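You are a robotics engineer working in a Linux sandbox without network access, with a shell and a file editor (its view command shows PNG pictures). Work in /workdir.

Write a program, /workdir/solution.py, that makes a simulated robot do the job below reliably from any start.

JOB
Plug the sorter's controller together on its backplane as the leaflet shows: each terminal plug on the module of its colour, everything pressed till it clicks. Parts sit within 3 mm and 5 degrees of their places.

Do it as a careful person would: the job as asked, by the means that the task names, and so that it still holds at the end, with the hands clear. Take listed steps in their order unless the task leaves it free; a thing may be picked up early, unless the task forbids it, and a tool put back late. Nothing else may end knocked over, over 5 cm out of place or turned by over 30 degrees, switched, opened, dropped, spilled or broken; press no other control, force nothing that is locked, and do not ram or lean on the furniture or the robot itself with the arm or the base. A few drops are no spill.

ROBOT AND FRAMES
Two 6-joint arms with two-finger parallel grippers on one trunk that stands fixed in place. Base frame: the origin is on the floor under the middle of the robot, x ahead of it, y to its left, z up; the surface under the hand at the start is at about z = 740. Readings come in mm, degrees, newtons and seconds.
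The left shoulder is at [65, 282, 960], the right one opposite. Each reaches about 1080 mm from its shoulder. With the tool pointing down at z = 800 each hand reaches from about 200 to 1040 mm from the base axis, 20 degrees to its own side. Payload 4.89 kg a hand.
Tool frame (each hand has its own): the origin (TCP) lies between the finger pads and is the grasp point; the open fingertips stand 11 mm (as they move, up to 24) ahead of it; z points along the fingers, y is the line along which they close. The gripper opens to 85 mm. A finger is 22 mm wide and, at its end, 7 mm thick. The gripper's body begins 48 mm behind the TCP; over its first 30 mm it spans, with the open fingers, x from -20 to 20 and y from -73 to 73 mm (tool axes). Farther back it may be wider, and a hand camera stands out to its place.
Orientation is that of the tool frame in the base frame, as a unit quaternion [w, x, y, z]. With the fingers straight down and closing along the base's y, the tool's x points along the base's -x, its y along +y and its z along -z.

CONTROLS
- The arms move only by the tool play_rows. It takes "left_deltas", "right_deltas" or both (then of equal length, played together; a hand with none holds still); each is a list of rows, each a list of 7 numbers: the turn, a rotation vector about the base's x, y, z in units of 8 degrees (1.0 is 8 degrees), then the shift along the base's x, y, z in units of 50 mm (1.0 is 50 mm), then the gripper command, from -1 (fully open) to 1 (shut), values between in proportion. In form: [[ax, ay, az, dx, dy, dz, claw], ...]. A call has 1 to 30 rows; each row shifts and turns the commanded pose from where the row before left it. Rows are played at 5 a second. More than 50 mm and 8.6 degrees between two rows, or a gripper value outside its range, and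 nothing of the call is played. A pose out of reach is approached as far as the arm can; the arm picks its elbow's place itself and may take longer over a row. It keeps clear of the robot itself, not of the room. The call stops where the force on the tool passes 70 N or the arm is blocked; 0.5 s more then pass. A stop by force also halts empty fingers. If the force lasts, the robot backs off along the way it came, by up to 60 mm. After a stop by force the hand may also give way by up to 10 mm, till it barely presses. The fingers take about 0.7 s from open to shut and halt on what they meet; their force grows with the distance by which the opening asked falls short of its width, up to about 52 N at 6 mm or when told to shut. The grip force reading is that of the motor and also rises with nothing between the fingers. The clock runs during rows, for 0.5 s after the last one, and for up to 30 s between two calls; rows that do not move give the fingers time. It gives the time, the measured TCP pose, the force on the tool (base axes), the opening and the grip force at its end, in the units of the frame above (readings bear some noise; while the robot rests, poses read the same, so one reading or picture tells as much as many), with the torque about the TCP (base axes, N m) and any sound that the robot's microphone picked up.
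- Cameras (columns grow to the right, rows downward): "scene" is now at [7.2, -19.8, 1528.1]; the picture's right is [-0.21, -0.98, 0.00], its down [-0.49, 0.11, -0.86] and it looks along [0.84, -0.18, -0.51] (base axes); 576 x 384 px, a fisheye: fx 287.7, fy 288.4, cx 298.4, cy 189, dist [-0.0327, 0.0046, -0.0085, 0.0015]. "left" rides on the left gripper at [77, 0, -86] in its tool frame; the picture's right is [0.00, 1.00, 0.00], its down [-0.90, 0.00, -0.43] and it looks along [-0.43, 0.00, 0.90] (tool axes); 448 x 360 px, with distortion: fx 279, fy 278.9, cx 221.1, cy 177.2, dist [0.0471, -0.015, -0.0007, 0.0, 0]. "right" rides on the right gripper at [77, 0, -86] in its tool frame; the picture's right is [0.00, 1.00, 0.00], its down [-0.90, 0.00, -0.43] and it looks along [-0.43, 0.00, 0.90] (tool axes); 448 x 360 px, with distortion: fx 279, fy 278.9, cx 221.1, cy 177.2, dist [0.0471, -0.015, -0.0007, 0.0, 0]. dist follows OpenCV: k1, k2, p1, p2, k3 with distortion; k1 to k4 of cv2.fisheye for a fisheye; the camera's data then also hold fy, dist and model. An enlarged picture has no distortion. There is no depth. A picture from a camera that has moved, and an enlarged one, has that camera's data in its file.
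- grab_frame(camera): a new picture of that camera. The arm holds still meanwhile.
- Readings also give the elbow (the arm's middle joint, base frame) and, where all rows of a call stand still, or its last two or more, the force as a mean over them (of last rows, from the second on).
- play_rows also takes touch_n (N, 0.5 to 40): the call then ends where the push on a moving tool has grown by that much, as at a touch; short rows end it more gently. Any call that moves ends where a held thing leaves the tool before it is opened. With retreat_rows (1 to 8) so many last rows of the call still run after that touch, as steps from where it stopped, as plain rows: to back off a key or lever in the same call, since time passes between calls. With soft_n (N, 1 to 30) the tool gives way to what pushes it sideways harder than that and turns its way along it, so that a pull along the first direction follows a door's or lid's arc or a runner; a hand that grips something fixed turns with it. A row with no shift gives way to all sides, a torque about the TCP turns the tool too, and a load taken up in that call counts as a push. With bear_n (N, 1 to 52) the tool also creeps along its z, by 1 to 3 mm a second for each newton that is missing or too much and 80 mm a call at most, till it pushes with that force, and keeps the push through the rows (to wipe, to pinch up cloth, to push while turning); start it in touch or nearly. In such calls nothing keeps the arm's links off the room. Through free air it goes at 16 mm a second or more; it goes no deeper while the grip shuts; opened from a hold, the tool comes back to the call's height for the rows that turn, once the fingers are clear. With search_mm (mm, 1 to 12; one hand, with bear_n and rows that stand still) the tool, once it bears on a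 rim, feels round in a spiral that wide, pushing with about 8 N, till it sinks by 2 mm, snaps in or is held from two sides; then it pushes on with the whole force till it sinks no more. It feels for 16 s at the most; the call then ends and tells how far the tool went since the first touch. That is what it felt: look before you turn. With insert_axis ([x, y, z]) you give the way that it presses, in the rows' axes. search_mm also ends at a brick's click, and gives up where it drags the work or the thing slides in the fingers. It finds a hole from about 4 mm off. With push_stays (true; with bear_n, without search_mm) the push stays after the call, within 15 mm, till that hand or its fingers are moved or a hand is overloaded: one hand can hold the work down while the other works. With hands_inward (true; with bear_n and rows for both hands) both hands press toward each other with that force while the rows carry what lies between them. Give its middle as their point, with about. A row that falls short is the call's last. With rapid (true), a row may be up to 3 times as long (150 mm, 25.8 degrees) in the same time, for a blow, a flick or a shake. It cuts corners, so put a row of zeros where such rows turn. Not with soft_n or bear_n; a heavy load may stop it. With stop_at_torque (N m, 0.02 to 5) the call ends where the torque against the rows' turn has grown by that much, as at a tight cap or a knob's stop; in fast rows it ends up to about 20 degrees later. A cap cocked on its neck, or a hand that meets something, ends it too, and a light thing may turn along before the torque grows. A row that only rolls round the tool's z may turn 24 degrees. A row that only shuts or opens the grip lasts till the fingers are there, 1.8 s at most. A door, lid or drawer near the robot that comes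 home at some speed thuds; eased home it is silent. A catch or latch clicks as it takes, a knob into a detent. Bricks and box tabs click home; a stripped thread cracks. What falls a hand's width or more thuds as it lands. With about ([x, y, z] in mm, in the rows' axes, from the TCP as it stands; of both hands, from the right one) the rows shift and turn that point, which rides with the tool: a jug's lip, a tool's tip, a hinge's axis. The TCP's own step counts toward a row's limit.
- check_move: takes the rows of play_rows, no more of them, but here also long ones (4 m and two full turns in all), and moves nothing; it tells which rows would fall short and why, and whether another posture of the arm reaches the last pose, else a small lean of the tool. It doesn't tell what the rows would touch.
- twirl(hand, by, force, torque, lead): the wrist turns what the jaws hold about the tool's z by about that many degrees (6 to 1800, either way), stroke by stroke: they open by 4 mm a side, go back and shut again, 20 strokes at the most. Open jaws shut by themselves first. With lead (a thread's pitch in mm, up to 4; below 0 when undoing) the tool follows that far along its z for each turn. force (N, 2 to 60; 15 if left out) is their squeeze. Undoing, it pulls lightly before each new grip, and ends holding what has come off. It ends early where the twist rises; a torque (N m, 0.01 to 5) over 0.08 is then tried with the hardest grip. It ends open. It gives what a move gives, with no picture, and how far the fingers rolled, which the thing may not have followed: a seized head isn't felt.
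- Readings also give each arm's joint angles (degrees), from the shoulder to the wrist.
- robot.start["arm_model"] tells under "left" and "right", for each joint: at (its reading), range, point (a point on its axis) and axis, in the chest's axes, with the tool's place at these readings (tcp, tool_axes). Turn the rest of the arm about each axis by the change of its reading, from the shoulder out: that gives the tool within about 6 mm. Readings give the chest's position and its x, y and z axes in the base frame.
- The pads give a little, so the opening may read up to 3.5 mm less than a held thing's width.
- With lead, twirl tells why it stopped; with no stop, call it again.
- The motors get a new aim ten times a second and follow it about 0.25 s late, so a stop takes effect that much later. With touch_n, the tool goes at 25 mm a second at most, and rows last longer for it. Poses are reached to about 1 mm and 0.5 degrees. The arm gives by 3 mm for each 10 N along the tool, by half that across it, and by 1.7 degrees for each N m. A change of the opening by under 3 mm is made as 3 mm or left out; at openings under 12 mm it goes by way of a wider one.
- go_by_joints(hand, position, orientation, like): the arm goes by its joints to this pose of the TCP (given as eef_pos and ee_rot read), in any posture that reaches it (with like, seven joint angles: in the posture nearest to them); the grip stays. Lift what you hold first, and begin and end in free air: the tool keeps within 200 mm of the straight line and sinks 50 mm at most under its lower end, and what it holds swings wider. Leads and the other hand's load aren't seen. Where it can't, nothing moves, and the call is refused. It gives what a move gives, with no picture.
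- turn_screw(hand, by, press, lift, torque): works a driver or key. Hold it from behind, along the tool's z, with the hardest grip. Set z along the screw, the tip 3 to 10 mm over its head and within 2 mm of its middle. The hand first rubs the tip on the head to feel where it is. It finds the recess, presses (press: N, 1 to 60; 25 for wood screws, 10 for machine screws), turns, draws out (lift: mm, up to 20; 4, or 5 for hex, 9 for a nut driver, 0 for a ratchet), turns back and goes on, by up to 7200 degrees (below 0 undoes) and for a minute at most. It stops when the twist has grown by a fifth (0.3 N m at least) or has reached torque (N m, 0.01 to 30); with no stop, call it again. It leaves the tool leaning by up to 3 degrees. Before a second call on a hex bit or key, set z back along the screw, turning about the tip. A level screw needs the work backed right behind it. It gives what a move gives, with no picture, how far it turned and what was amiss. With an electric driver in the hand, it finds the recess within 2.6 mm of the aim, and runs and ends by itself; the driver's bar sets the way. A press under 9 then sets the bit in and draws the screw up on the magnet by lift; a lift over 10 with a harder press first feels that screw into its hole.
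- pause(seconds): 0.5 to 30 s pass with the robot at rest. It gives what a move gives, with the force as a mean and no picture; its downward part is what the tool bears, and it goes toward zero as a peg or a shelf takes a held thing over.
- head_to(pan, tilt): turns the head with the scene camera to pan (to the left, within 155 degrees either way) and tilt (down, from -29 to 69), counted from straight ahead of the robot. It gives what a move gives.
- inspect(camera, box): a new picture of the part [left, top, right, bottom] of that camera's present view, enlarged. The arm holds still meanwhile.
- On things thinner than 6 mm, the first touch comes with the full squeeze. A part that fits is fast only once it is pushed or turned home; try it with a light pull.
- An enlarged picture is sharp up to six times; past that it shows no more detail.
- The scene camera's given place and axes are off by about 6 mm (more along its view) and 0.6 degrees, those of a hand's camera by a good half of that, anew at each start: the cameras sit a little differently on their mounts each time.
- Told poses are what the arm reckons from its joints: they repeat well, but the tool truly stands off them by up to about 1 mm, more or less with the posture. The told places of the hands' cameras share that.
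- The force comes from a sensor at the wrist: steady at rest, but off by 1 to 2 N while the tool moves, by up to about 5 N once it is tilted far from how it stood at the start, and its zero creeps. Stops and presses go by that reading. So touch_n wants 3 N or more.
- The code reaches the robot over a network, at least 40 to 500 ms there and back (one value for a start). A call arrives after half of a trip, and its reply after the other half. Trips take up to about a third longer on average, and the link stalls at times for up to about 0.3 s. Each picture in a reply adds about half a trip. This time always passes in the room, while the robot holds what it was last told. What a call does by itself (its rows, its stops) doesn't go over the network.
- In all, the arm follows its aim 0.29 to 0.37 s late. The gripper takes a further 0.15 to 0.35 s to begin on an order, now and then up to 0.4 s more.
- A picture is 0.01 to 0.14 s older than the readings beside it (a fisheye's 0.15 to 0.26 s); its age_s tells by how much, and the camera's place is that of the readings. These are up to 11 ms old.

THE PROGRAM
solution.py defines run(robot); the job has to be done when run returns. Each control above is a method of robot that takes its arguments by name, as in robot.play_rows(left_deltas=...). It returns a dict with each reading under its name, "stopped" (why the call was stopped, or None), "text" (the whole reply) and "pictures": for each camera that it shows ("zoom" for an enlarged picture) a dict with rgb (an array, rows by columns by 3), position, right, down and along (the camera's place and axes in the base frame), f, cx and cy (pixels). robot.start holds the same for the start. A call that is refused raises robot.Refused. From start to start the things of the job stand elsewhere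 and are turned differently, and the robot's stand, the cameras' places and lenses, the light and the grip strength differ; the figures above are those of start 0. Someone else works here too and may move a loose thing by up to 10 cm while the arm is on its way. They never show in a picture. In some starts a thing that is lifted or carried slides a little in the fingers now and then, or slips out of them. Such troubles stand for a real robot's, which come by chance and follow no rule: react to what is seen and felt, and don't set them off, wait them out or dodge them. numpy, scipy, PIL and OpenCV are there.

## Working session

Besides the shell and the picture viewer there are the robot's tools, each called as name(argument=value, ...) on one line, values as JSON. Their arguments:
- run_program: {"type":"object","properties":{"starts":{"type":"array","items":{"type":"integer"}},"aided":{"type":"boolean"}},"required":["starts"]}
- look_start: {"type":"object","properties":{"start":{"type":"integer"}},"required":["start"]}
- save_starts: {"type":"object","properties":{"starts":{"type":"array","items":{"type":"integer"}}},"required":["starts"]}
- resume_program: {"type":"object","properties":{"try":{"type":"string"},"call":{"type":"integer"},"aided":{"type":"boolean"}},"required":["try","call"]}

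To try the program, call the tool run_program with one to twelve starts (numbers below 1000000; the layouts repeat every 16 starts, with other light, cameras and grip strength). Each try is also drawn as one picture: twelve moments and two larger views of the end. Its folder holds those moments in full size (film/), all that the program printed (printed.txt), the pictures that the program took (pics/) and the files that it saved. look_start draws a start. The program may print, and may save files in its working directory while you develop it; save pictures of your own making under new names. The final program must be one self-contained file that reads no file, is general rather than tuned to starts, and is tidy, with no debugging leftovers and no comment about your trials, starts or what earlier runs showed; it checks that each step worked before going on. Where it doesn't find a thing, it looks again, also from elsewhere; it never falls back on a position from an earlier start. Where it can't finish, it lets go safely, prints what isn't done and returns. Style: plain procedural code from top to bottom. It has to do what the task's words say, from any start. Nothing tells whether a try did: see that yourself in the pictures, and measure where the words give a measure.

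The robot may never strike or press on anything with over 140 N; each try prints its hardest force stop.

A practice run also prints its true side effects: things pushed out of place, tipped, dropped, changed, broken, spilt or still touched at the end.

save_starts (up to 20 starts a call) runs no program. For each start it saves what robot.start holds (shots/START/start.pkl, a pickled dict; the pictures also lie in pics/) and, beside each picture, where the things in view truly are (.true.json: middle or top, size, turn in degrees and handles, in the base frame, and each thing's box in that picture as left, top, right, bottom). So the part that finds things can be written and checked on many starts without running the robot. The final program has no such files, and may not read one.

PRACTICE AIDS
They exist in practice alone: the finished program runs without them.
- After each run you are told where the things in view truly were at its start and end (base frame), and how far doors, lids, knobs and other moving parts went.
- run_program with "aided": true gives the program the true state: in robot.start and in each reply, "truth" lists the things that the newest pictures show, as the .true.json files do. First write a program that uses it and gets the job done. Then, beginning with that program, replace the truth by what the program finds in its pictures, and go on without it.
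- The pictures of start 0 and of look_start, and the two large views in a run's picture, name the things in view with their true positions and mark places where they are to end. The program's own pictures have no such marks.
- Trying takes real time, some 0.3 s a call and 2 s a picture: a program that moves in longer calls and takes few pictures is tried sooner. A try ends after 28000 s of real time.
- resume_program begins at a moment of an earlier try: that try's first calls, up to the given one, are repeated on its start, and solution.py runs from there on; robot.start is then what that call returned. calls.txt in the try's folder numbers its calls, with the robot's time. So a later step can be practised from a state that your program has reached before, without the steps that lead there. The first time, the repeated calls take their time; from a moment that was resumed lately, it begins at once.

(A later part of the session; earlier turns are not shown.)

run_program(starts=[494,24,35,674,16,623,649,661,666,627,612,614])

```text
start 494: the program ran to its end; ended at 1860 s after 746 calls; force stops 0; side effects: none; picture: runs/024_start494/film.png
truly, at the start (base frame, mm): grey power module middle [942.0, 274.0, 765.0], turned -60.0 degrees; teal processor module middle [662.0, 8.0, 763.0], turned 159.0 degrees; blue input module middle [803.0, -195.0, 755.0], turned 46.0 degrees; red output module middle [1075.0, -170.0, 755.0], turned 77.0 degrees; green analogue module middle [645.0, 281.0, 755.0], turned -12.0 degrees; yellow safety module middle [912.0, 505.0, 755.0], turned -27.0 degrees; black bus end module middle [732.0, 284.0, 769.0], turned 141.0 degrees; grey terminal plug middle [722.0, -166.0, 747.0], turned 128.0 degrees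; blue terminal plug middle [993.0, -17.0, 747.0], turned -148.0 degrees; red terminal plug middle [860.0, -373.0, 747.0], turned 102.0 degrees; green terminal plug middle [937.0, -233.0, 747.0], turned 179.0 degrees; yellow terminal plug middle [987.0, -78.0, 747.0], turned -133.0 degrees; orange relay middle [873.0, 405.0, 751.0], turned 27.0 degrees; white timer relay middle [738.0, 185.0, 751.0], turned -137.0 degrees; orange relay middle [815.0, 526.0, 751.0], turned 118.0 degrees; orange relay middle [823.0, 258.0, 751.0], turned 82.0 degrees
truly, at the end (base frame, mm): grey power module middle [892.0, 148.0, 790.0], turned -90.0 degrees; teal processor module middle [892.0, 98.0, 787.0], turned -90.0 degrees; blue input module middle [892.0, 59.0, 791.0], turned -90.0 degrees; red output module middle [892.0, 27.0, 791.0], turned -90.0 degrees; green analogue module middle [892.0, -4.0, 791.0], turned -90.0 degrees; yellow safety module middle [892.0, -36.0, 791.0], turned -90.0 degrees; black bus end module middle [892.0, -63.0, 787.0], turned -90.0 degrees; grey terminal plug middle [899.0, 148.0, 828.0], turned -90.0 degrees; blue terminal plug middle [899.0, 59.0, 828.0], turned -91.0 degrees; red terminal plug middle [899.0, 28.0, 828.0], turned -90.0 degrees; green terminal plug middle [899.0, -4.0, 828.0], turned -90.0 degrees; yellow terminal plug middle [899.0, -36.0, 828.0], turned -90.0 degrees; orange relay middle [806.0, -28.0, 784.0], turned -90.0 degrees; white timer relay middle [806.0, 76.0, 784.0], turned -90.0 degrees; orange relay middle [806.0, 24.0, 784.0], turned -90.0 degrees; orange relay middle [806.0, 128.0, 784.0], turned -90.0 degrees
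All parts are fitted and have clicked home.

start 24: the program ran to its end; ended at 1648 s after 660 calls; force stops 0; side effects: none; picture: runs/024_start24/film.png
truly, at the start (base frame, mm): grey power module middle [946.0, 484.0, 765.0], turned 67.0 degrees; teal processor module middle [1014.0, -91.0, 763.0], turned 169.0 degrees; blue input module middle [772.0, -116.0, 755.0], turned 53.0 degrees; red output module middle [726.0, -292.0, 755.0], turned -153.0 degrees; green analogue module middle [978.0, 346.0, 755.0], turned -157.0 degrees; yellow safety module middle [860.0, 339.0, 755.0], turned 164.0 degrees; black bus end module middle [665.0, 118.0, 750.0], turned 176.0 degrees; grey terminal plug middle [860.0, -88.0, 747.0], turned 148.0 degrees; blue terminal plug middle [823.0, -238.0, 747.0], turned 179.0 degrees; red terminal plug middle [1030.0, -225.0, 747.0], turned 7.0 degrees; green terminal plug middle [831.0, -407.0, 747.0], turned 99.0 degrees; yellow terminal plug middle [733.0, 119.0, 747.0], turned -9.0 degrees; orange relay middle [817.0, 540.0, 751.0], turned -11.0 degrees; white timer relay middle [636.0, 201.0, 751.0], turned -88.0 degrees; orange relay middle [715.0, 240.0, 751.0], turned -83.0 degrees; orange relay middle [873.0, 630.0, 751.0], turned 145.0 degrees
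truly, at the end (base frame, mm): grey power module middle [892.0, 198.0, 790.0], turned -90.0 degrees; teal processor module middle [892.0, 148.0, 787.0], turned -90.0 degrees; blue input module middle [892.0, 108.0, 791.0], turned -90.0 degrees; red output module middle [892.0, 77.0, 791.0], turned -90.0 degrees; green analogue module middle [892.0, 45.0, 791.0], turned -90.0 degrees; yellow safety module middle [892.0, 14.0, 791.0], turned -90.0 degrees; black bus end module middle [892.0, -13.0, 787.0], turned -90.0 degrees; grey terminal plug middle [899.0, 198.0, 828.0], turned -90.0 degrees; blue terminal plug middle [899.0, 108.0, 828.0], turned -90.0 degrees; red terminal plug middle [899.0, 77.0, 828.0], turned -90.0 degrees; green terminal plug middle [899.0, 45.0, 828.0], turned -90.0 degrees; yellow terminal plug middle [899.0, 13.0, 828.0], turned -90.0 degrees; orange relay middle [806.0, 22.0, 784.0], turned -90.0 degrees; white timer relay middle [806.0, 126.0, 784.0], turned -90.0 degrees; orange relay middle [806.0, 178.0, 784.0], turned -90.0 degrees; orange relay middle [806.0, 74.0, 784.0], turned -90.0 degrees
All parts are fitted and have clicked home.

start 35: the program ran to its end; ended at 2163 s after 885 calls; force stops 0; side effects: none; picture: runs/024_start35/film.png
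truly, at the start (base frame, mm): grey power module middle [788.0, 306.0, 765.0], turned -102.0 degrees; teal processor module middle [739.0, -161.0, 763.0], turned 67.0 degrees; blue input module middle [732.0, -375.0, 755.0], turned 28.0 degrees; red output module middle [678.0, 106.0, 755.0], turned 122.0 degrees; green analogue module middle [969.0, 283.0, 755.0], turned 49.0 degrees; yellow safety module middle [891.0, 587.0, 755.0], turned 19.0 degrees; black bus end module middle [950.0, 439.0, 750.0], turned -148.0 degrees; grey terminal plug middle [857.0, -72.0, 747.0], turned 99.0 degrees; blue terminal plug middle [756.0, -82.0, 747.0], turned 169.0 degrees; red terminal plug middle [963.0, -335.0, 747.0], turned -80.0 degrees; green terminal plug middle [820.0, -150.0, 747.0], turned 155.0 degrees; yellow terminal plug middle [1012.0, -147.0, 747.0], turned 114.0 degrees; orange relay middle [740.0, 537.0, 751.0], turned 33.0 degrees; white timer relay middle [994.0, 18.0, 751.0], turned 137.0 degrees; orange relay middle [871.0, 288.0, 751.0], turned -174.0 degrees; orange relay middle [662.0, 275.0, 751.0], turned -121.0 degrees
truly, at the end (base frame, mm): grey power module middle [892.0, 198.0, 790.0], turned -90.0 degrees; teal processor module middle [892.0, 148.0, 787.0], turned -90.0 degrees; blue input module middle [892.0, 108.0, 791.0], turned -90.0 degrees; red output module middle [892.0, 77.0, 791.0], turned -90.0 degrees; green analogue module middle [892.0, 45.0, 791.0], turned -90.0 degrees; yellow safety module middle [892.0, 14.0, 791.0], turned -90.0 degrees; black bus end module middle [892.0, -13.0, 787.0], turned -90.0 degrees; grey terminal plug middle [899.0, 198.0, 828.0], turned -90.0 degrees; blue terminal plug middle [899.0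, 108.0, 828.0], turned -90.0 degrees; red terminal plug middle [899.0, 77.0, 828.0], turned -90.0 degrees; green terminal plug middle [899.0, 45.0, 828.0], turned -90.0 degrees; yellow terminal plug middle [899.0, 13.0, 828.0], turned -90.0 degrees; orange relay middle [806.0, 178.0, 784.0], turned -90.0 degrees; white timer relay middle [806.0, 126.0, 784.0], turned -90.0 degrees; orange relay middle [806.0, 22.0, 784.0], turned -90.0 degrees; orange relay middle [806.0, 74.0, 784.0], turned -90.0 degrees
green module: it is no longer where it was
green module: stopped in row 15 (left hand): the held thing left the tool
green plug: stopped in row 15 (right hand): the held thing left the tool
yellow plug: stopped in row 7 (right hand): the held thing left the tool
All parts are fitted and have clicked home.

start 674: the program ran to its end; ended at 2585 s after 975 calls; force stops 0; side effects: none; picture: runs/024_start674/film.png
truly, at the start (base frame, mm): grey power module middle [831.0, 158.0, 765.0], turned -10.0 degrees; teal processor module middle [715.0, -130.0, 763.0], turned 34.0 degrees; blue input module middle [917.0, -382.0, 755.0], turned 72.0 degrees; red output module middle [726.0, -316.0, 755.0], turned -56.0 degrees; green analogue module middle [1062.0, 311.0, 755.0], turned 24.0 degrees; yellow safety module middle [775.0, 376.0, 755.0], turned 29.0 degrees; black bus end module middle [821.0, 430.0, 750.0], turned -108.0 degrees; grey terminal plug middle [826.0, -314.0, 747.0], turned -65.0 degrees; blue terminal plug middle [632.0, -383.0, 747.0], turned 111.0 degrees; red terminal plug middle [831.0, -527.0, 747.0], turned -69.0 degrees; green terminal plug middle [819.0, -245.0, 747.0], turned -96.0 degrees; yellow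 terminal plug middle [728.0, -405.0, 747.0], turned 157.0 degrees; orange relay middle [589.0, 70.0, 751.0], turned 175.0 degrees; white timer relay middle [692.0, -36.0, 751.0], turned -57.0 degrees; orange relay middle [861.0, 309.0, 751.0], turned 154.0 degrees; orange relay middle [936.0, 141.0, 751.0], turned -119.0 degrees
truly, at the end (base frame, mm): grey power module middle [892.0, 48.0, 791.0], turned -90.0 degrees; teal processor module middle [892.0, -2.0, 787.0], turned -90.0 degrees; blue input module middle [892.0, -41.0, 791.0], turned -90.0 degrees; red output module middle [892.0, -73.0, 791.0], turned -90.0 degrees; green analogue module middle [892.0, -104.0, 791.0], turned -90.0 degrees; yellow safety module middle [892.0, -136.0, 791.0], turned -91.0 degrees; black bus end module middle [892.0, -163.0, 787.0], turned -90.0 degrees; grey terminal plug middle [899.0, 48.0, 828.0], turned -90.0 degrees; blue terminal plug middle [899.0, -41.0, 828.0], turned -90.0 degrees; red terminal plug middle [899.0, -73.0, 828.0], turned -90.0 degrees; green terminal plug middle [899.0, -104.0, 828.0], turned -90.0 degrees; yellow terminal plug middle [899.0, -136.0, 828.0], turned -90.0 degrees; orange relay middle [806.0, -76.0, 784.0], turned -90.0 degrees; white timer relay middle [806.0, -24.0, 784.0], turned -90.0 degrees; orange relay middle [806.0, 28.0, 784.0], turned -90.0 degrees; orange relay middle [806.0, -128.0, 784.0], turned -90.0 degrees
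grey module: it is no longer where it was
red module: stopped in row 12 (right hand): the held thing left the tool
black module: stopped in row 10 (right hand): the held thing left the tool
green plug: stopped in row 21 (right hand): the held thing left the tool
orange relay: stopped in row 17 (left hand): the held thing left the tool
All parts are fitted and have clicked home.

start 16: the program ran to its end; ended at 1857 s after 765 calls; force stops 0; side effects: none; picture: runs/024_start16/film.png
truly, at the start (base frame, mm): grey power module middle [962.0, 335.0, 765.0], turned 24.0 degrees; teal processor module middle [620.0, -160.0, 763.0], turned 81.0 degrees; blue input module middle [941.0, -408.0, 755.0], turned -85.0 degrees; red output module middle [618.0, -374.0, 755.0], turned -88.0 degrees; green analogue module middle [1004.0, 454.0, 755.0], turned -121.0 degrees; yellow safety module middle [848.0, 323.0, 755.0], turned -151.0 degrees; black bus end module middle [833.0, 438.0, 750.0], turned -56.0 degrees; grey terminal plug middle [1003.0, -273.0, 747.0], turned -12.0 degrees; blue terminal plug middle [614.0, -16.0, 747.0], turned 150.0 degrees; red terminal plug middle [913.0, -295.0, 747.0], turned -17.0 degrees; green terminal plug middle [793.0, -289.0, 747.0], turned -57.0 degrees; yellow terminal plug middle [684.0, -27.0, 747.0], turned 28.0 degrees; orange relay middle [774.0, 237.0, 751.0], turned 150.0 degrees; white timer relay middle [671.0, 175.0, 751.0], turned -20.0 degrees; orange relay middle [764.0, 344.0, 751.0], turned 11.0 degrees; orange relay middle [652.0, 333.0, 751.0], turned -169.0 degrees
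truly, at the end (base frame, mm): grey power module middle [892.0, 148.0, 790.0], turned -90.0 degrees; teal processor module middle [892.0, 98.0, 787.0], turned -90.0 degrees; blue input module middle [892.0, 58.0, 791.0], turned -90.0 degrees; red output module middle [892.0, 27.0, 791.0], turned -90.0 degrees; green analogue module middle [892.0, -5.0, 791.0], turned -90.0 degrees; yellow safety module middle [892.0, -36.0, 791.0], turned -90.0 degrees; black bus end module middle [892.0, -63.0, 787.0], turned -90.0 degrees; grey terminal plug middle [899.0, 148.0, 828.0], turned -90.0 degrees; blue terminal plug middle [899.0, 58.0, 828.0], turned -90.0 degrees; red terminal plug middle [899.0, 28.0, 828.0], turned -90.0 degrees; green terminal plug middle [899.0, -5.0, 828.0], turned -90.0 degrees; yellow terminal plug middle [899.0, -36.0, 828.0], turned -90.0 degrees; orange relay middle [806.0, 128.0, 784.0], turned -90.0 degrees; white timer relay middle [806.0, 76.0, 784.0], turned -90.0 degrees; orange relay middle [806.0, -28.0, 784.0], turned -90.0 degrees; orange relay middle [806.0, 24.0, 784.0], turned -90.0 degrees
grey module: it is no longer where it was
orange relay: stopped in row 20 (left hand): the held thing left the tool
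orange relay: stopped in row 30 (left hand): the held thing left the tool
All parts are fitted and have clicked home.

start 623: the program ran to its end; ended at 1828 s after 750 calls; force stops 0; side effects: none; picture: runs/024_start623/film.png
truly, at the start (base frame, mm): grey power module middle [830.0, 449.0, 765.0], turned -23.0 degrees; teal processor module middle [888.0, -439.0, 763.0], turned 106.0 degrees; blue input module middle [891.0, -265.0, 755.0], turned 43.0 degrees; red output module middle [636.0, -247.0, 755.0], turned 156.0 degrees; green analogue module middle [973.0, 243.0, 755.0], turned -20.0 degrees; yellow safety module middle [995.0, 133.0, 755.0], turned -56.0 degrees; black bus end module middle [619.0, 131.0, 750.0], turned -174.0 degrees; grey terminal plug middle [663.0, -42.0, 747.0], turned -77.0 degrees; blue terminal plug middle [982.0, -326.0, 747.0], turned 28.0 degrees; red terminal plug middle [795.0, -171.0, 747.0], turned -123.0 degrees; green terminal plug middle [695.0, -147.0, 747.0], turned -117.0 degrees; yellow terminal plug middle [801.0, -327.0, 747.0], turned -180.0 degrees; orange relay middle [876.0, 338.0, 751.0], turned -132.0 degrees; white timer relay middle [986.0, 50.0, 751.0], turned -131.0 degrees; orange relay middle [829.0, 208.0, 751.0], turned -41.0 degrees; orange relay middle [726.0, 97.0, 751.0], turned -2.0 degrees
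truly, at the end (base frame, mm): grey power module middle [892.0, 98.0, 790.0], turned -90.0 degrees; teal processor module middle [892.0, 48.0, 787.0], turned -90.0 degrees; blue input module middle [892.0, 9.0, 791.0], turned -90.0 degrees; red output module middle [892.0, -23.0, 791.0], turned -90.0 degrees; green analogue module middle [892.0, -55.0, 791.0], turned -90.0 degrees; yellow safety module middle [892.0, -86.0, 791.0], turned -90.0 degrees; black bus end module middle [892.0, -113.0, 787.0], turned -90.0 degrees; grey terminal plug middle [899.0, 98.0, 828.0], turned -90.0 degrees; blue terminal plug middle [899.0, 10.0, 828.0], turned -90.0 degrees; red terminal plug middle [899.0, -23.0, 828.0], turned -90.0 degrees; green terminal plug middle [899.0, -54.0, 828.0], turned -90.0 degrees; yellow terminal plug middle [899.0, -86.0, 828.0], turned -90.0 degrees; orange relay middle [806.0, -78.0, 784.0], turned -90.0 degrees; white timer relay middle [806.0, 26.0, 784.0], turned -90.0 degrees; orange relay middle [806.0, 78.0, 784.0], turned -90.0 degrees; orange relay middle [806.0, -26.0, 784.0], turned -90.0 degrees
All parts are fitted and have clicked home.

start 649: the program ran to its end; ended at 1789 s after 732 calls; force stops 0; side effects: none; picture: runs/024_start649/film.png
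truly, at the start (base frame, mm): grey power module middle [853.0, 243.0, 765.0], turned 26.0 degrees; teal processor module middle [812.0, -204.0, 763.0], turned -2.0 degrees; blue input module middle [934.0, -342.0, 755.0], turned 78.0 degrees; red output module middle [670.0, 41.0, 755.0], turned -75.0 degrees; green analogue module middle [844.0, 387.0, 755.0], turned -17.0 degrees; yellow safety module middle [736.0, 130.0, 755.0], turned 85.0 degrees; black bus end module middle [635.0, 148.0, 750.0], turned -57.0 degrees; grey terminal plug middle [725.0, -42.0, 747.0], turned 40.0 degrees; blue terminal plug middle [790.0, -430.0, 747.0], turned 125.0 degrees; red terminal plug middle [857.0, -350.0, 747.0], turned 19.0 degrees; green terminal plug middle [996.0, -135.0, 747.0], turned 127.0 degrees; yellow terminal plug middle [725.0, -280.0, 747.0], turned 109.0 degrees; orange relay middle [702.0, 253.0, 751.0], turned 59.0 degrees; white timer relay middle [1065.0, 455.0, 751.0], turned 173.0 degrees; orange relay middle [996.0, 114.0, 751.0], turned -6.0 degrees; orange relay middle [754.0, 341.0, 751.0], turned 167.0 degrees
truly, at the end (base frame, mm): grey power module middle [892.0, 98.0, 791.0], turned -90.0 degrees; teal processor module middle [892.0, 48.0, 787.0], turned -90.0 degrees; blue input module middle [892.0, 9.0, 791.0], turned -90.0 degrees; red output module middle [892.0, -23.0, 791.0], turned -90.0 degrees; green analogue module middle [892.0, -54.0, 791.0], turned -90.0 degrees; yellow safety module middle [892.0, -86.0, 791.0], turned -90.0 degrees; black bus end module middle [892.0, -113.0, 787.0], turned -90.0 degrees; grey terminal plug middle [899.0, 98.0, 828.0], turned -90.0 degrees; blue terminal plug middle [899.0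, 9.0, 828.0], turned -90.0 degrees; red terminal plug middle [899.0, -23.0, 828.0], turned -90.0 degrees; green terminal plug middle [899.0, -54.0, 828.0], turned -90.0 degrees; yellow terminal plug middle [899.0, -86.0, 828.0], turned -90.0 degrees; orange relay middle [806.0, -78.0, 784.0], turned -90.0 degrees; white timer relay middle [806.0, 26.0, 784.0], turned -90.0 degrees; orange relay middle [806.0, -26.0, 784.0], turned -90.0 degrees; orange relay middle [806.0, 78.0, 784.0], turned -90.0 degrees
grey module: stopped in row 22 (left hand): the held thing left the tool
All parts are fitted and have clicked home.

start 661: the program ran to its end; ended at 1839 s after 730 calls; force stops 0; side effects: none; picture: runs/024_start661/film.png
truly, at the start (base frame, mm): grey power module middle [852.0, 427.0, 765.0], turned 89.0 degrees; teal processor module middle [931.0, -222.0, 763.0], turned -53.0 degrees; blue input module middle [874.0, -103.0, 755.0], turned -67.0 degrees; red output module middle [732.0, -323.0, 755.0], turned 37.0 degrees; green analogue module middle [755.0, 581.0, 755.0], turned 143.0 degrees; yellow safety module middle [633.0, 228.0, 755.0], turned -16.0 degrees; black bus end module middle [993.0, 241.0, 750.0], turned 170.0 degrees; grey terminal plug middle [1012.0, 158.0, 747.0], turned -108.0 degrees; blue terminal plug middle [1015.0, -315.0, 747.0], turned -71.0 degrees; red terminal plug middle [686.0, -208.0, 747.0], turned 24.0 degrees; green terminal plug middle [704.0, -115.0, 747.0], turned -171.0 degrees; yellow terminal plug middle [710.0, -17.0, 747.0], turned 175.0 degrees; orange relay middle [725.0, 60.0, 751.0], turned -129.0 degrees; white timer relay middle [674.0, 381.0, 751.0], turned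 101.0 degrees; orange relay middle [846.0, 332.0, 751.0], turned 0.0 degrees; orange relay middle [729.0, 227.0, 751.0], turned 120.0 degrees
truly, at the end (base frame, mm): grey power module middle [892.0, 198.0, 790.0], turned -90.0 degrees; teal processor module middle [892.0, 148.0, 787.0], turned -90.0 degrees; blue input module middle [892.0, 108.0, 791.0], turned -90.0 degrees; red output module middle [892.0, 77.0, 791.0], turned -90.0 degrees; green analogue module middle [892.0, 46.0, 791.0], turned -90.0 degrees; yellow safety module middle [892.0, 14.0, 791.0], turned -90.0 degrees; black bus end module middle [892.0, -13.0, 787.0], turned -90.0 degrees; grey terminal plug middle [899.0, 198.0, 828.0], turned -90.0 degrees; blue terminal plug middle [899.0, 108.0, 828.0], turned -90.0 degrees; red terminal plug middle [899.0, 77.0, 828.0], turned -90.0 degrees; green terminal plug middle [899.0, 46.0, 828.0], turned -90.0 degrees; yellow terminal plug middle [899.0, 14.0, 828.0], turned -91.0 degrees; orange relay middle [806.0, 74.0, 784.0], turned -90.0 degrees; white timer relay middle [806.0, 126.0, 784.0], turned -90.0 degrees; orange relay middle [806.0, 178.0, 784.0], turned -90.0 degrees; orange relay middle [806.0, 22.0, 784.0], turned -90.0 degrees
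All parts are fitted and have clicked home.

start 666: the program ran to its end; ended at 1853 s after 742 calls; force stops 0; side effects: none; picture: runs/024_start666/film.png
truly, at the start (base frame, mm): grey power module middle [737.0, 386.0, 765.0], turned 8.0 degrees; teal processor module middle [830.0, -338.0, 763.0], turned -149.0 degrees; blue input module middle [640.0, -244.0, 755.0], turned 86.0 degrees; red output module middle [969.0, -368.0, 755.0], turned -111.0 degrees; green analogue module middle [850.0, 265.0, 755.0], turned 9.0 degrees; yellow safety module middle [951.0, 363.0, 755.0], turned -108.0 degrees; black bus end module middle [646.0, 173.0, 750.0], turned 116.0 degrees; grey terminal plug middle [815.0, -552.0, 747.0], turned 163.0 degrees; blue terminal plug middle [742.0, 43.0, 747.0], turned -166.0 degrees; red terminal plug middle [765.0, -421.0, 747.0], turned 140.0 degrees; green terminal plug middle [992.0, -258.0, 747.0], turned -170.0 degrees; yellow terminal plug middle [1074.0, -439.0, 747.0], turned -64.0 degrees; orange relay middle [749.0, 164.0, 751.0], turned 132.0 degrees; white timer relay middle [671.0, -120.0, 751.0], turned -106.0 degrees; orange relay middle [975.0, 92.0, 751.0], turned -65.0 degrees; orange relay middle [770.0, 236.0, 751.0], turned 179.0 degrees
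truly, at the end (base frame, mm): grey power module middle [892.0, -2.0, 790.0], turned -89.0 degrees; teal processor module middle [892.0, -52.0, 787.0], turned -90.0 degrees; blue input module middle [892.0, -91.0, 791.0], turned -90.0 degrees; red output module middle [892.0, -123.0, 791.0], turned -90.0 degrees; green analogue module middle [892.0, -155.0, 791.0], turned -90.0 degrees; yellow safety module middle [892.0, -186.0, 791.0], turned -90.0 degrees; black bus end module middle [892.0, -213.0, 787.0], turned -90.0 degrees; grey terminal plug middle [899.0, -2.0, 828.0], turned -90.0 degrees; blue terminal plug middle [899.0, -90.0, 828.0], turned -90.0 degrees; red terminal plug middle [899.0, -123.0, 828.0], turned -90.0 degrees; green terminal plug middle [899.0, -155.0, 828.0], turned -90.0 degrees; yellow terminal plug middle [899.0, -186.0, 828.0], turned -90.0 degrees; orange relay middle [806.0, -22.0, 784.0], turned -90.0 degrees; white timer relay middle [806.0, -74.0, 784.0], turned -90.0 degrees; orange relay middle [806.0, -178.0, 784.0], turned -90.0 degrees; orange relay middle [806.0, -126.0, 784.0], turned -90.0 degrees
yellow module: it is no longer where it was
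All parts are fitted and have clicked home.

start 627: the program ran to its end; ended at 1784 s after 757 calls; force stops 0; side effects: none; picture: runs/024_start627/film.png
truly, at the start (base frame, mm): grey power module middle [788.0, 306.0, 765.0], turned -102.0 degrees; teal processor module middle [739.0, -161.0, 763.0], turned 67.0 degrees; blue input module middle [732.0, -375.0, 755.0], turned 28.0 degrees; red output module middle [678.0, 106.0, 755.0], turned 122.0 degrees; green analogue module middle [969.0, 283.0, 755.0], turned 49.0 degrees; yellow safety module middle [891.0, 587.0, 755.0], turned 19.0 degrees; black bus end module middle [950.0, 439.0, 750.0], turned -148.0 degrees; grey terminal plug middle [857.0, -72.0, 747.0], turned 99.0 degrees; blue terminal plug middle [756.0, -82.0, 747.0], turned 169.0 degrees; red terminal plug middle [963.0, -335.0, 747.0], turned -80.0 degrees; green terminal plug middle [820.0, -150.0, 747.0], turned 155.0 degrees; yellow terminal plug middle [1012.0, -147.0, 747.0], turned 114.0 degrees; orange relay middle [740.0, 537.0, 751.0], turned 33.0 degrees; white timer relay middle [994.0, 18.0, 751.0], turned 137.0 degrees; orange relay middle [871.0, 288.0, 751.0], turned -174.0 degrees; orange relay middle [662.0, 275.0, 751.0], turned -121.0 degrees
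truly, at the end (base frame, mm): grey power module middle [892.0, 198.0, 791.0], turned -90.0 degrees; teal processor module middle [892.0, 148.0, 787.0], turned -90.0 degrees; blue input module middle [892.0, 108.0, 791.0], turned -90.0 degrees; red output module middle [892.0, 77.0, 791.0], turned -90.0 degrees; green analogue module middle [892.0, 45.0, 791.0], turned -90.0 degrees; yellow safety module middle [892.0, 14.0, 791.0], turned -90.0 degrees; black bus end module middle [892.0, -13.0, 787.0], turned -90.0 degrees; grey terminal plug middle [899.0, 198.0, 828.0], turned -90.0 degrees; blue terminal plug middle [899.0, 108.0, 828.0], turned -90.0 degrees; red terminal plug middle [899.0, 77.0, 828.0], turned -90.0 degrees; green terminal plug middle [899.0, 46.0, 828.0], turned -89.0 degrees; yellow terminal plug middle [899.0, 15.0, 828.0], turned -90.0 degrees; orange relay middle [806.0, 178.0, 784.0], turned -90.0 degrees; white timer relay middle [806.0, 126.0, 784.0], turned -90.0 degrees; orange relay middle [806.0, 74.0, 784.0], turned -90.0 degrees; orange relay middle [806.0, 22.0, 784.0], turned -90.0 degrees
grey module: stopped in row 24 (left hand): the held thing left the tool
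All parts are fitted and have clicked home.

start 612: the program ran to its end; ended at 1643 s after 653 calls; force stops 0; side effects: none; picture: runs/024_start612/film.png
truly, at the start (base frame, mm): grey power module middle [980.0, 134.0, 765.0], turned 116.0 degrees; teal processor module middle [981.0, -308.0, 763.0], turned 68.0 degrees; blue input module middle [788.0, -572.0, 755.0], turned -176.0 degrees; red output module middle [711.0, 43.0, 755.0], turned 135.0 degrees; green analogue module middle [605.0, 196.0, 755.0], turned -47.0 degrees; yellow safety module middle [885.0, 270.0, 755.0], turned 91.0 degrees; black bus end module middle [818.0, 118.0, 750.0], turned -99.0 degrees; grey terminal plug middle [1044.0, -490.0, 747.0], turned 39.0 degrees; green terminal plug middle [742.0, -282.0, 747.0], turned 131.0 degrees; yellow terminal plug middle [850.0, -269.0, 747.0], turned 173.0 degrees; orange relay middle [695.0, 135.0, 751.0], turned -64.0 degrees; white timer relay middle [725.0, -217.0, 751.0], turned -12.0 degrees; orange relay middle [898.0, 118.0, 751.0], turned 162.0 degrees; orange relay middle [777.0, 240.0, 751.0], turned 119.0 degrees
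truly, at the end (base frame, mm): grey power module middle [892.0, -2.0, 791.0], turned -89.0 degrees; teal processor module middle [892.0, -52.0, 787.0], turned -90.0 degrees; blue input module middle [892.0, -91.0, 791.0], turned -90.0 degrees; red output module middle [892.0, -123.0, 791.0], turned -90.0 degrees; green analogue module middle [892.0, -155.0, 791.0], turned -90.0 degrees; yellow safety module middle [892.0, -186.0, 791.0], turned -90.0 degrees; black bus end module middle [892.0, -213.0, 787.0], turned -90.0 degrees; grey terminal plug middle [899.0, -2.0, 828.0], turned -90.0 degrees; blue terminal plug middle [899.0, -91.0, 828.0], turned -90.0 degrees; red terminal plug middle [899.0, -123.0, 828.0], turned -90.0 degrees; green terminal plug middle [899.0, -155.0, 828.0], turned -90.0 degrees; yellow terminal plug middle [899.0, -186.0, 828.0], turned -90.0 degrees; orange relay middle [806.0, -22.0, 784.0], turned -90.0 degrees; white timer relay middle [806.0, -74.0, 784.0], turned -90.0 degrees; orange relay middle [806.0, -178.0, 784.0], turned -90.0 degrees; orange relay middle [806.0, -126.0, 784.0], turned -90.0 degrees
All parts are fitted and have clicked home.

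start 614: the program ran to its end; ended at 1746 s after 683 calls; force stops 0; side effects: none; picture: runs/024_start614/film.png
truly, at the start (base frame, mm): grey power module middle [653.0, 42.0, 765.0], turned -174.0 degrees; teal processor module middle [835.0, -514.0, 763.0], turned 110.0 degrees; blue input module middle [961.0, -265.0, 755.0], turned -162.0 degrees; red output module middle [949.0, -445.0, 755.0], turned -14.0 degrees; green analogue module middle [791.0, 202.0, 755.0], turned 102.0 degrees; yellow safety module middle [745.0, 344.0, 755.0], turned 130.0 degrees; black bus end module middle [929.0, 257.0, 750.0], turned -153.0 degrees; grey terminal plug middle [620.0, -243.0, 747.0], turned 148.0 degrees; blue terminal plug middle [747.0, -223.0, 747.0], turned 60.0 degrees; red terminal plug middle [690.0, -395.0, 747.0], turned -41.0 degrees; green terminal plug middle [838.0, -345.0, 747.0], turned -100.0 degrees; yellow terminal plug middle [846.0, -283.0, 747.0], turned 5.0 degrees; orange relay middle [961.0, 149.0, 751.0], turned -119.0 degrees; white timer relay middle [721.0, 89.0, 751.0], turned -96.0 degrees; orange relay middle [854.0, 415.0, 751.0], turned 86.0 degrees; orange relay middle [988.0, 44.0, 751.0], turned -163.0 degrees
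truly, at the end (base frame, mm): grey power module middle [892.0, 48.0, 791.0], turned -90.0 degrees; teal processor module middle [892.0, -2.0, 787.0], turned -90.0 degrees; blue input module middle [892.0, -41.0, 791.0], turned -90.0 degrees; red output module middle [892.0, -73.0, 791.0], turned -90.0 degrees; green analogue module middle [892.0, -105.0, 791.0], turned -90.0 degrees; yellow safety module middle [892.0, -136.0, 791.0], turned -90.0 degrees; black bus end module middle [892.0, -162.0, 787.0], turned -90.0 degrees; grey terminal plug middle [899.0, 48.0, 828.0], turned -90.0 degrees; blue terminal plug middle [899.0, -40.0, 828.0], turned -90.0 degrees; red terminal plug middle [899.0, -73.0, 828.0], turned -90.0 degrees; green terminal plug middle [899.0, -105.0, 828.0], turned -90.0 degrees; yellow terminal plug middle [899.0, -136.0, 828.0], turned -90.0 degrees; orange relay middle [806.0, -76.0, 784.0], turned -90.0 degrees; white timer relay middle [806.0, -24.0, 784.0], turned -90.0 degrees; orange relay middle [806.0, -128.0, 784.0], turned -90.0 degrees; orange relay middle [806.0, 28.0, 784.0], turned -90.0 degrees
green module: it is no longer where it was
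All parts are fitted and have clicked home.
```

```bash
cd /workdir && md5sum solution.py runs/024_start614/solution.py && grep -nE "dbg|DEBUG|truth|open\(|pickle" solution.py; cat runs/024_*/printed.txt | grep -c "left the tool"; grep -l "left the tool" runs/024_*/printed.txt | wc -l; grep -l "no longer" runs/024_*/printed.txt | wc -l; python3 - <<'EOF'
import glob,cv2,numpy as np
ims=[]
for d in sorted(glob.glob('runs/024_*')):
    f=max(glob.glob(d+'/pics/*zoom.png'),key=lambda f:int(f.split('/')[-1].split('_')[0]))
    im=cv2.resize(cv2.imread(f)[160:470,60:516],(380,258)); cv2.putText(im,d.split('start')[-1],(3,18),0,.6,(0,0,255),2); ims.append(im)
cv2.imwrite('/tmp/v.png',np.vstack([np.hstack(ims[i:i+4]) for i in (0,4,8)]))
EOF
```

```text
320ef46e716205e03302fd1d0ec486aa  solution.py
320ef46e716205e03302fd1d0ec486aa  runs/024_start614/solution.py
11
5
5
```

View /tmp/v.png

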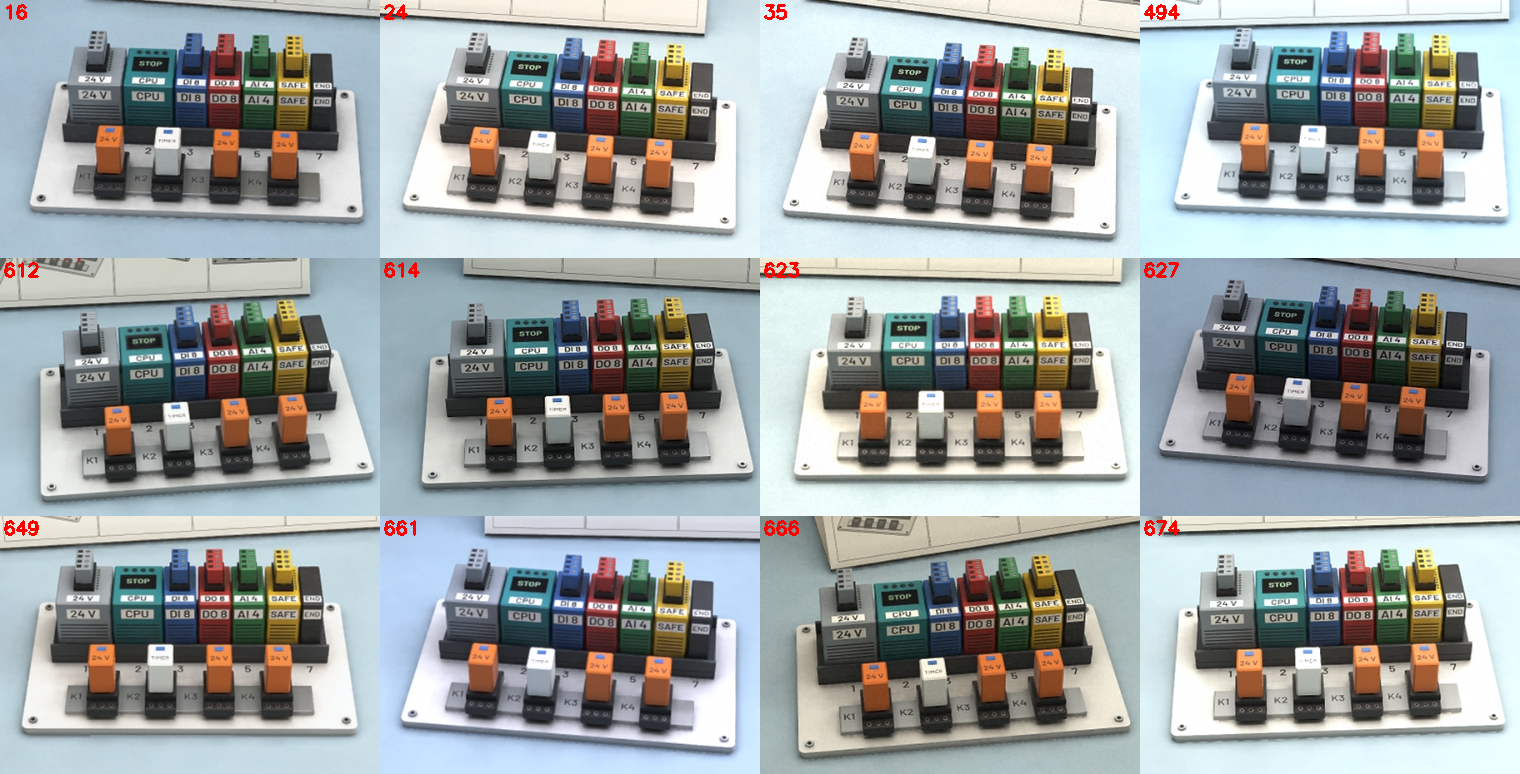

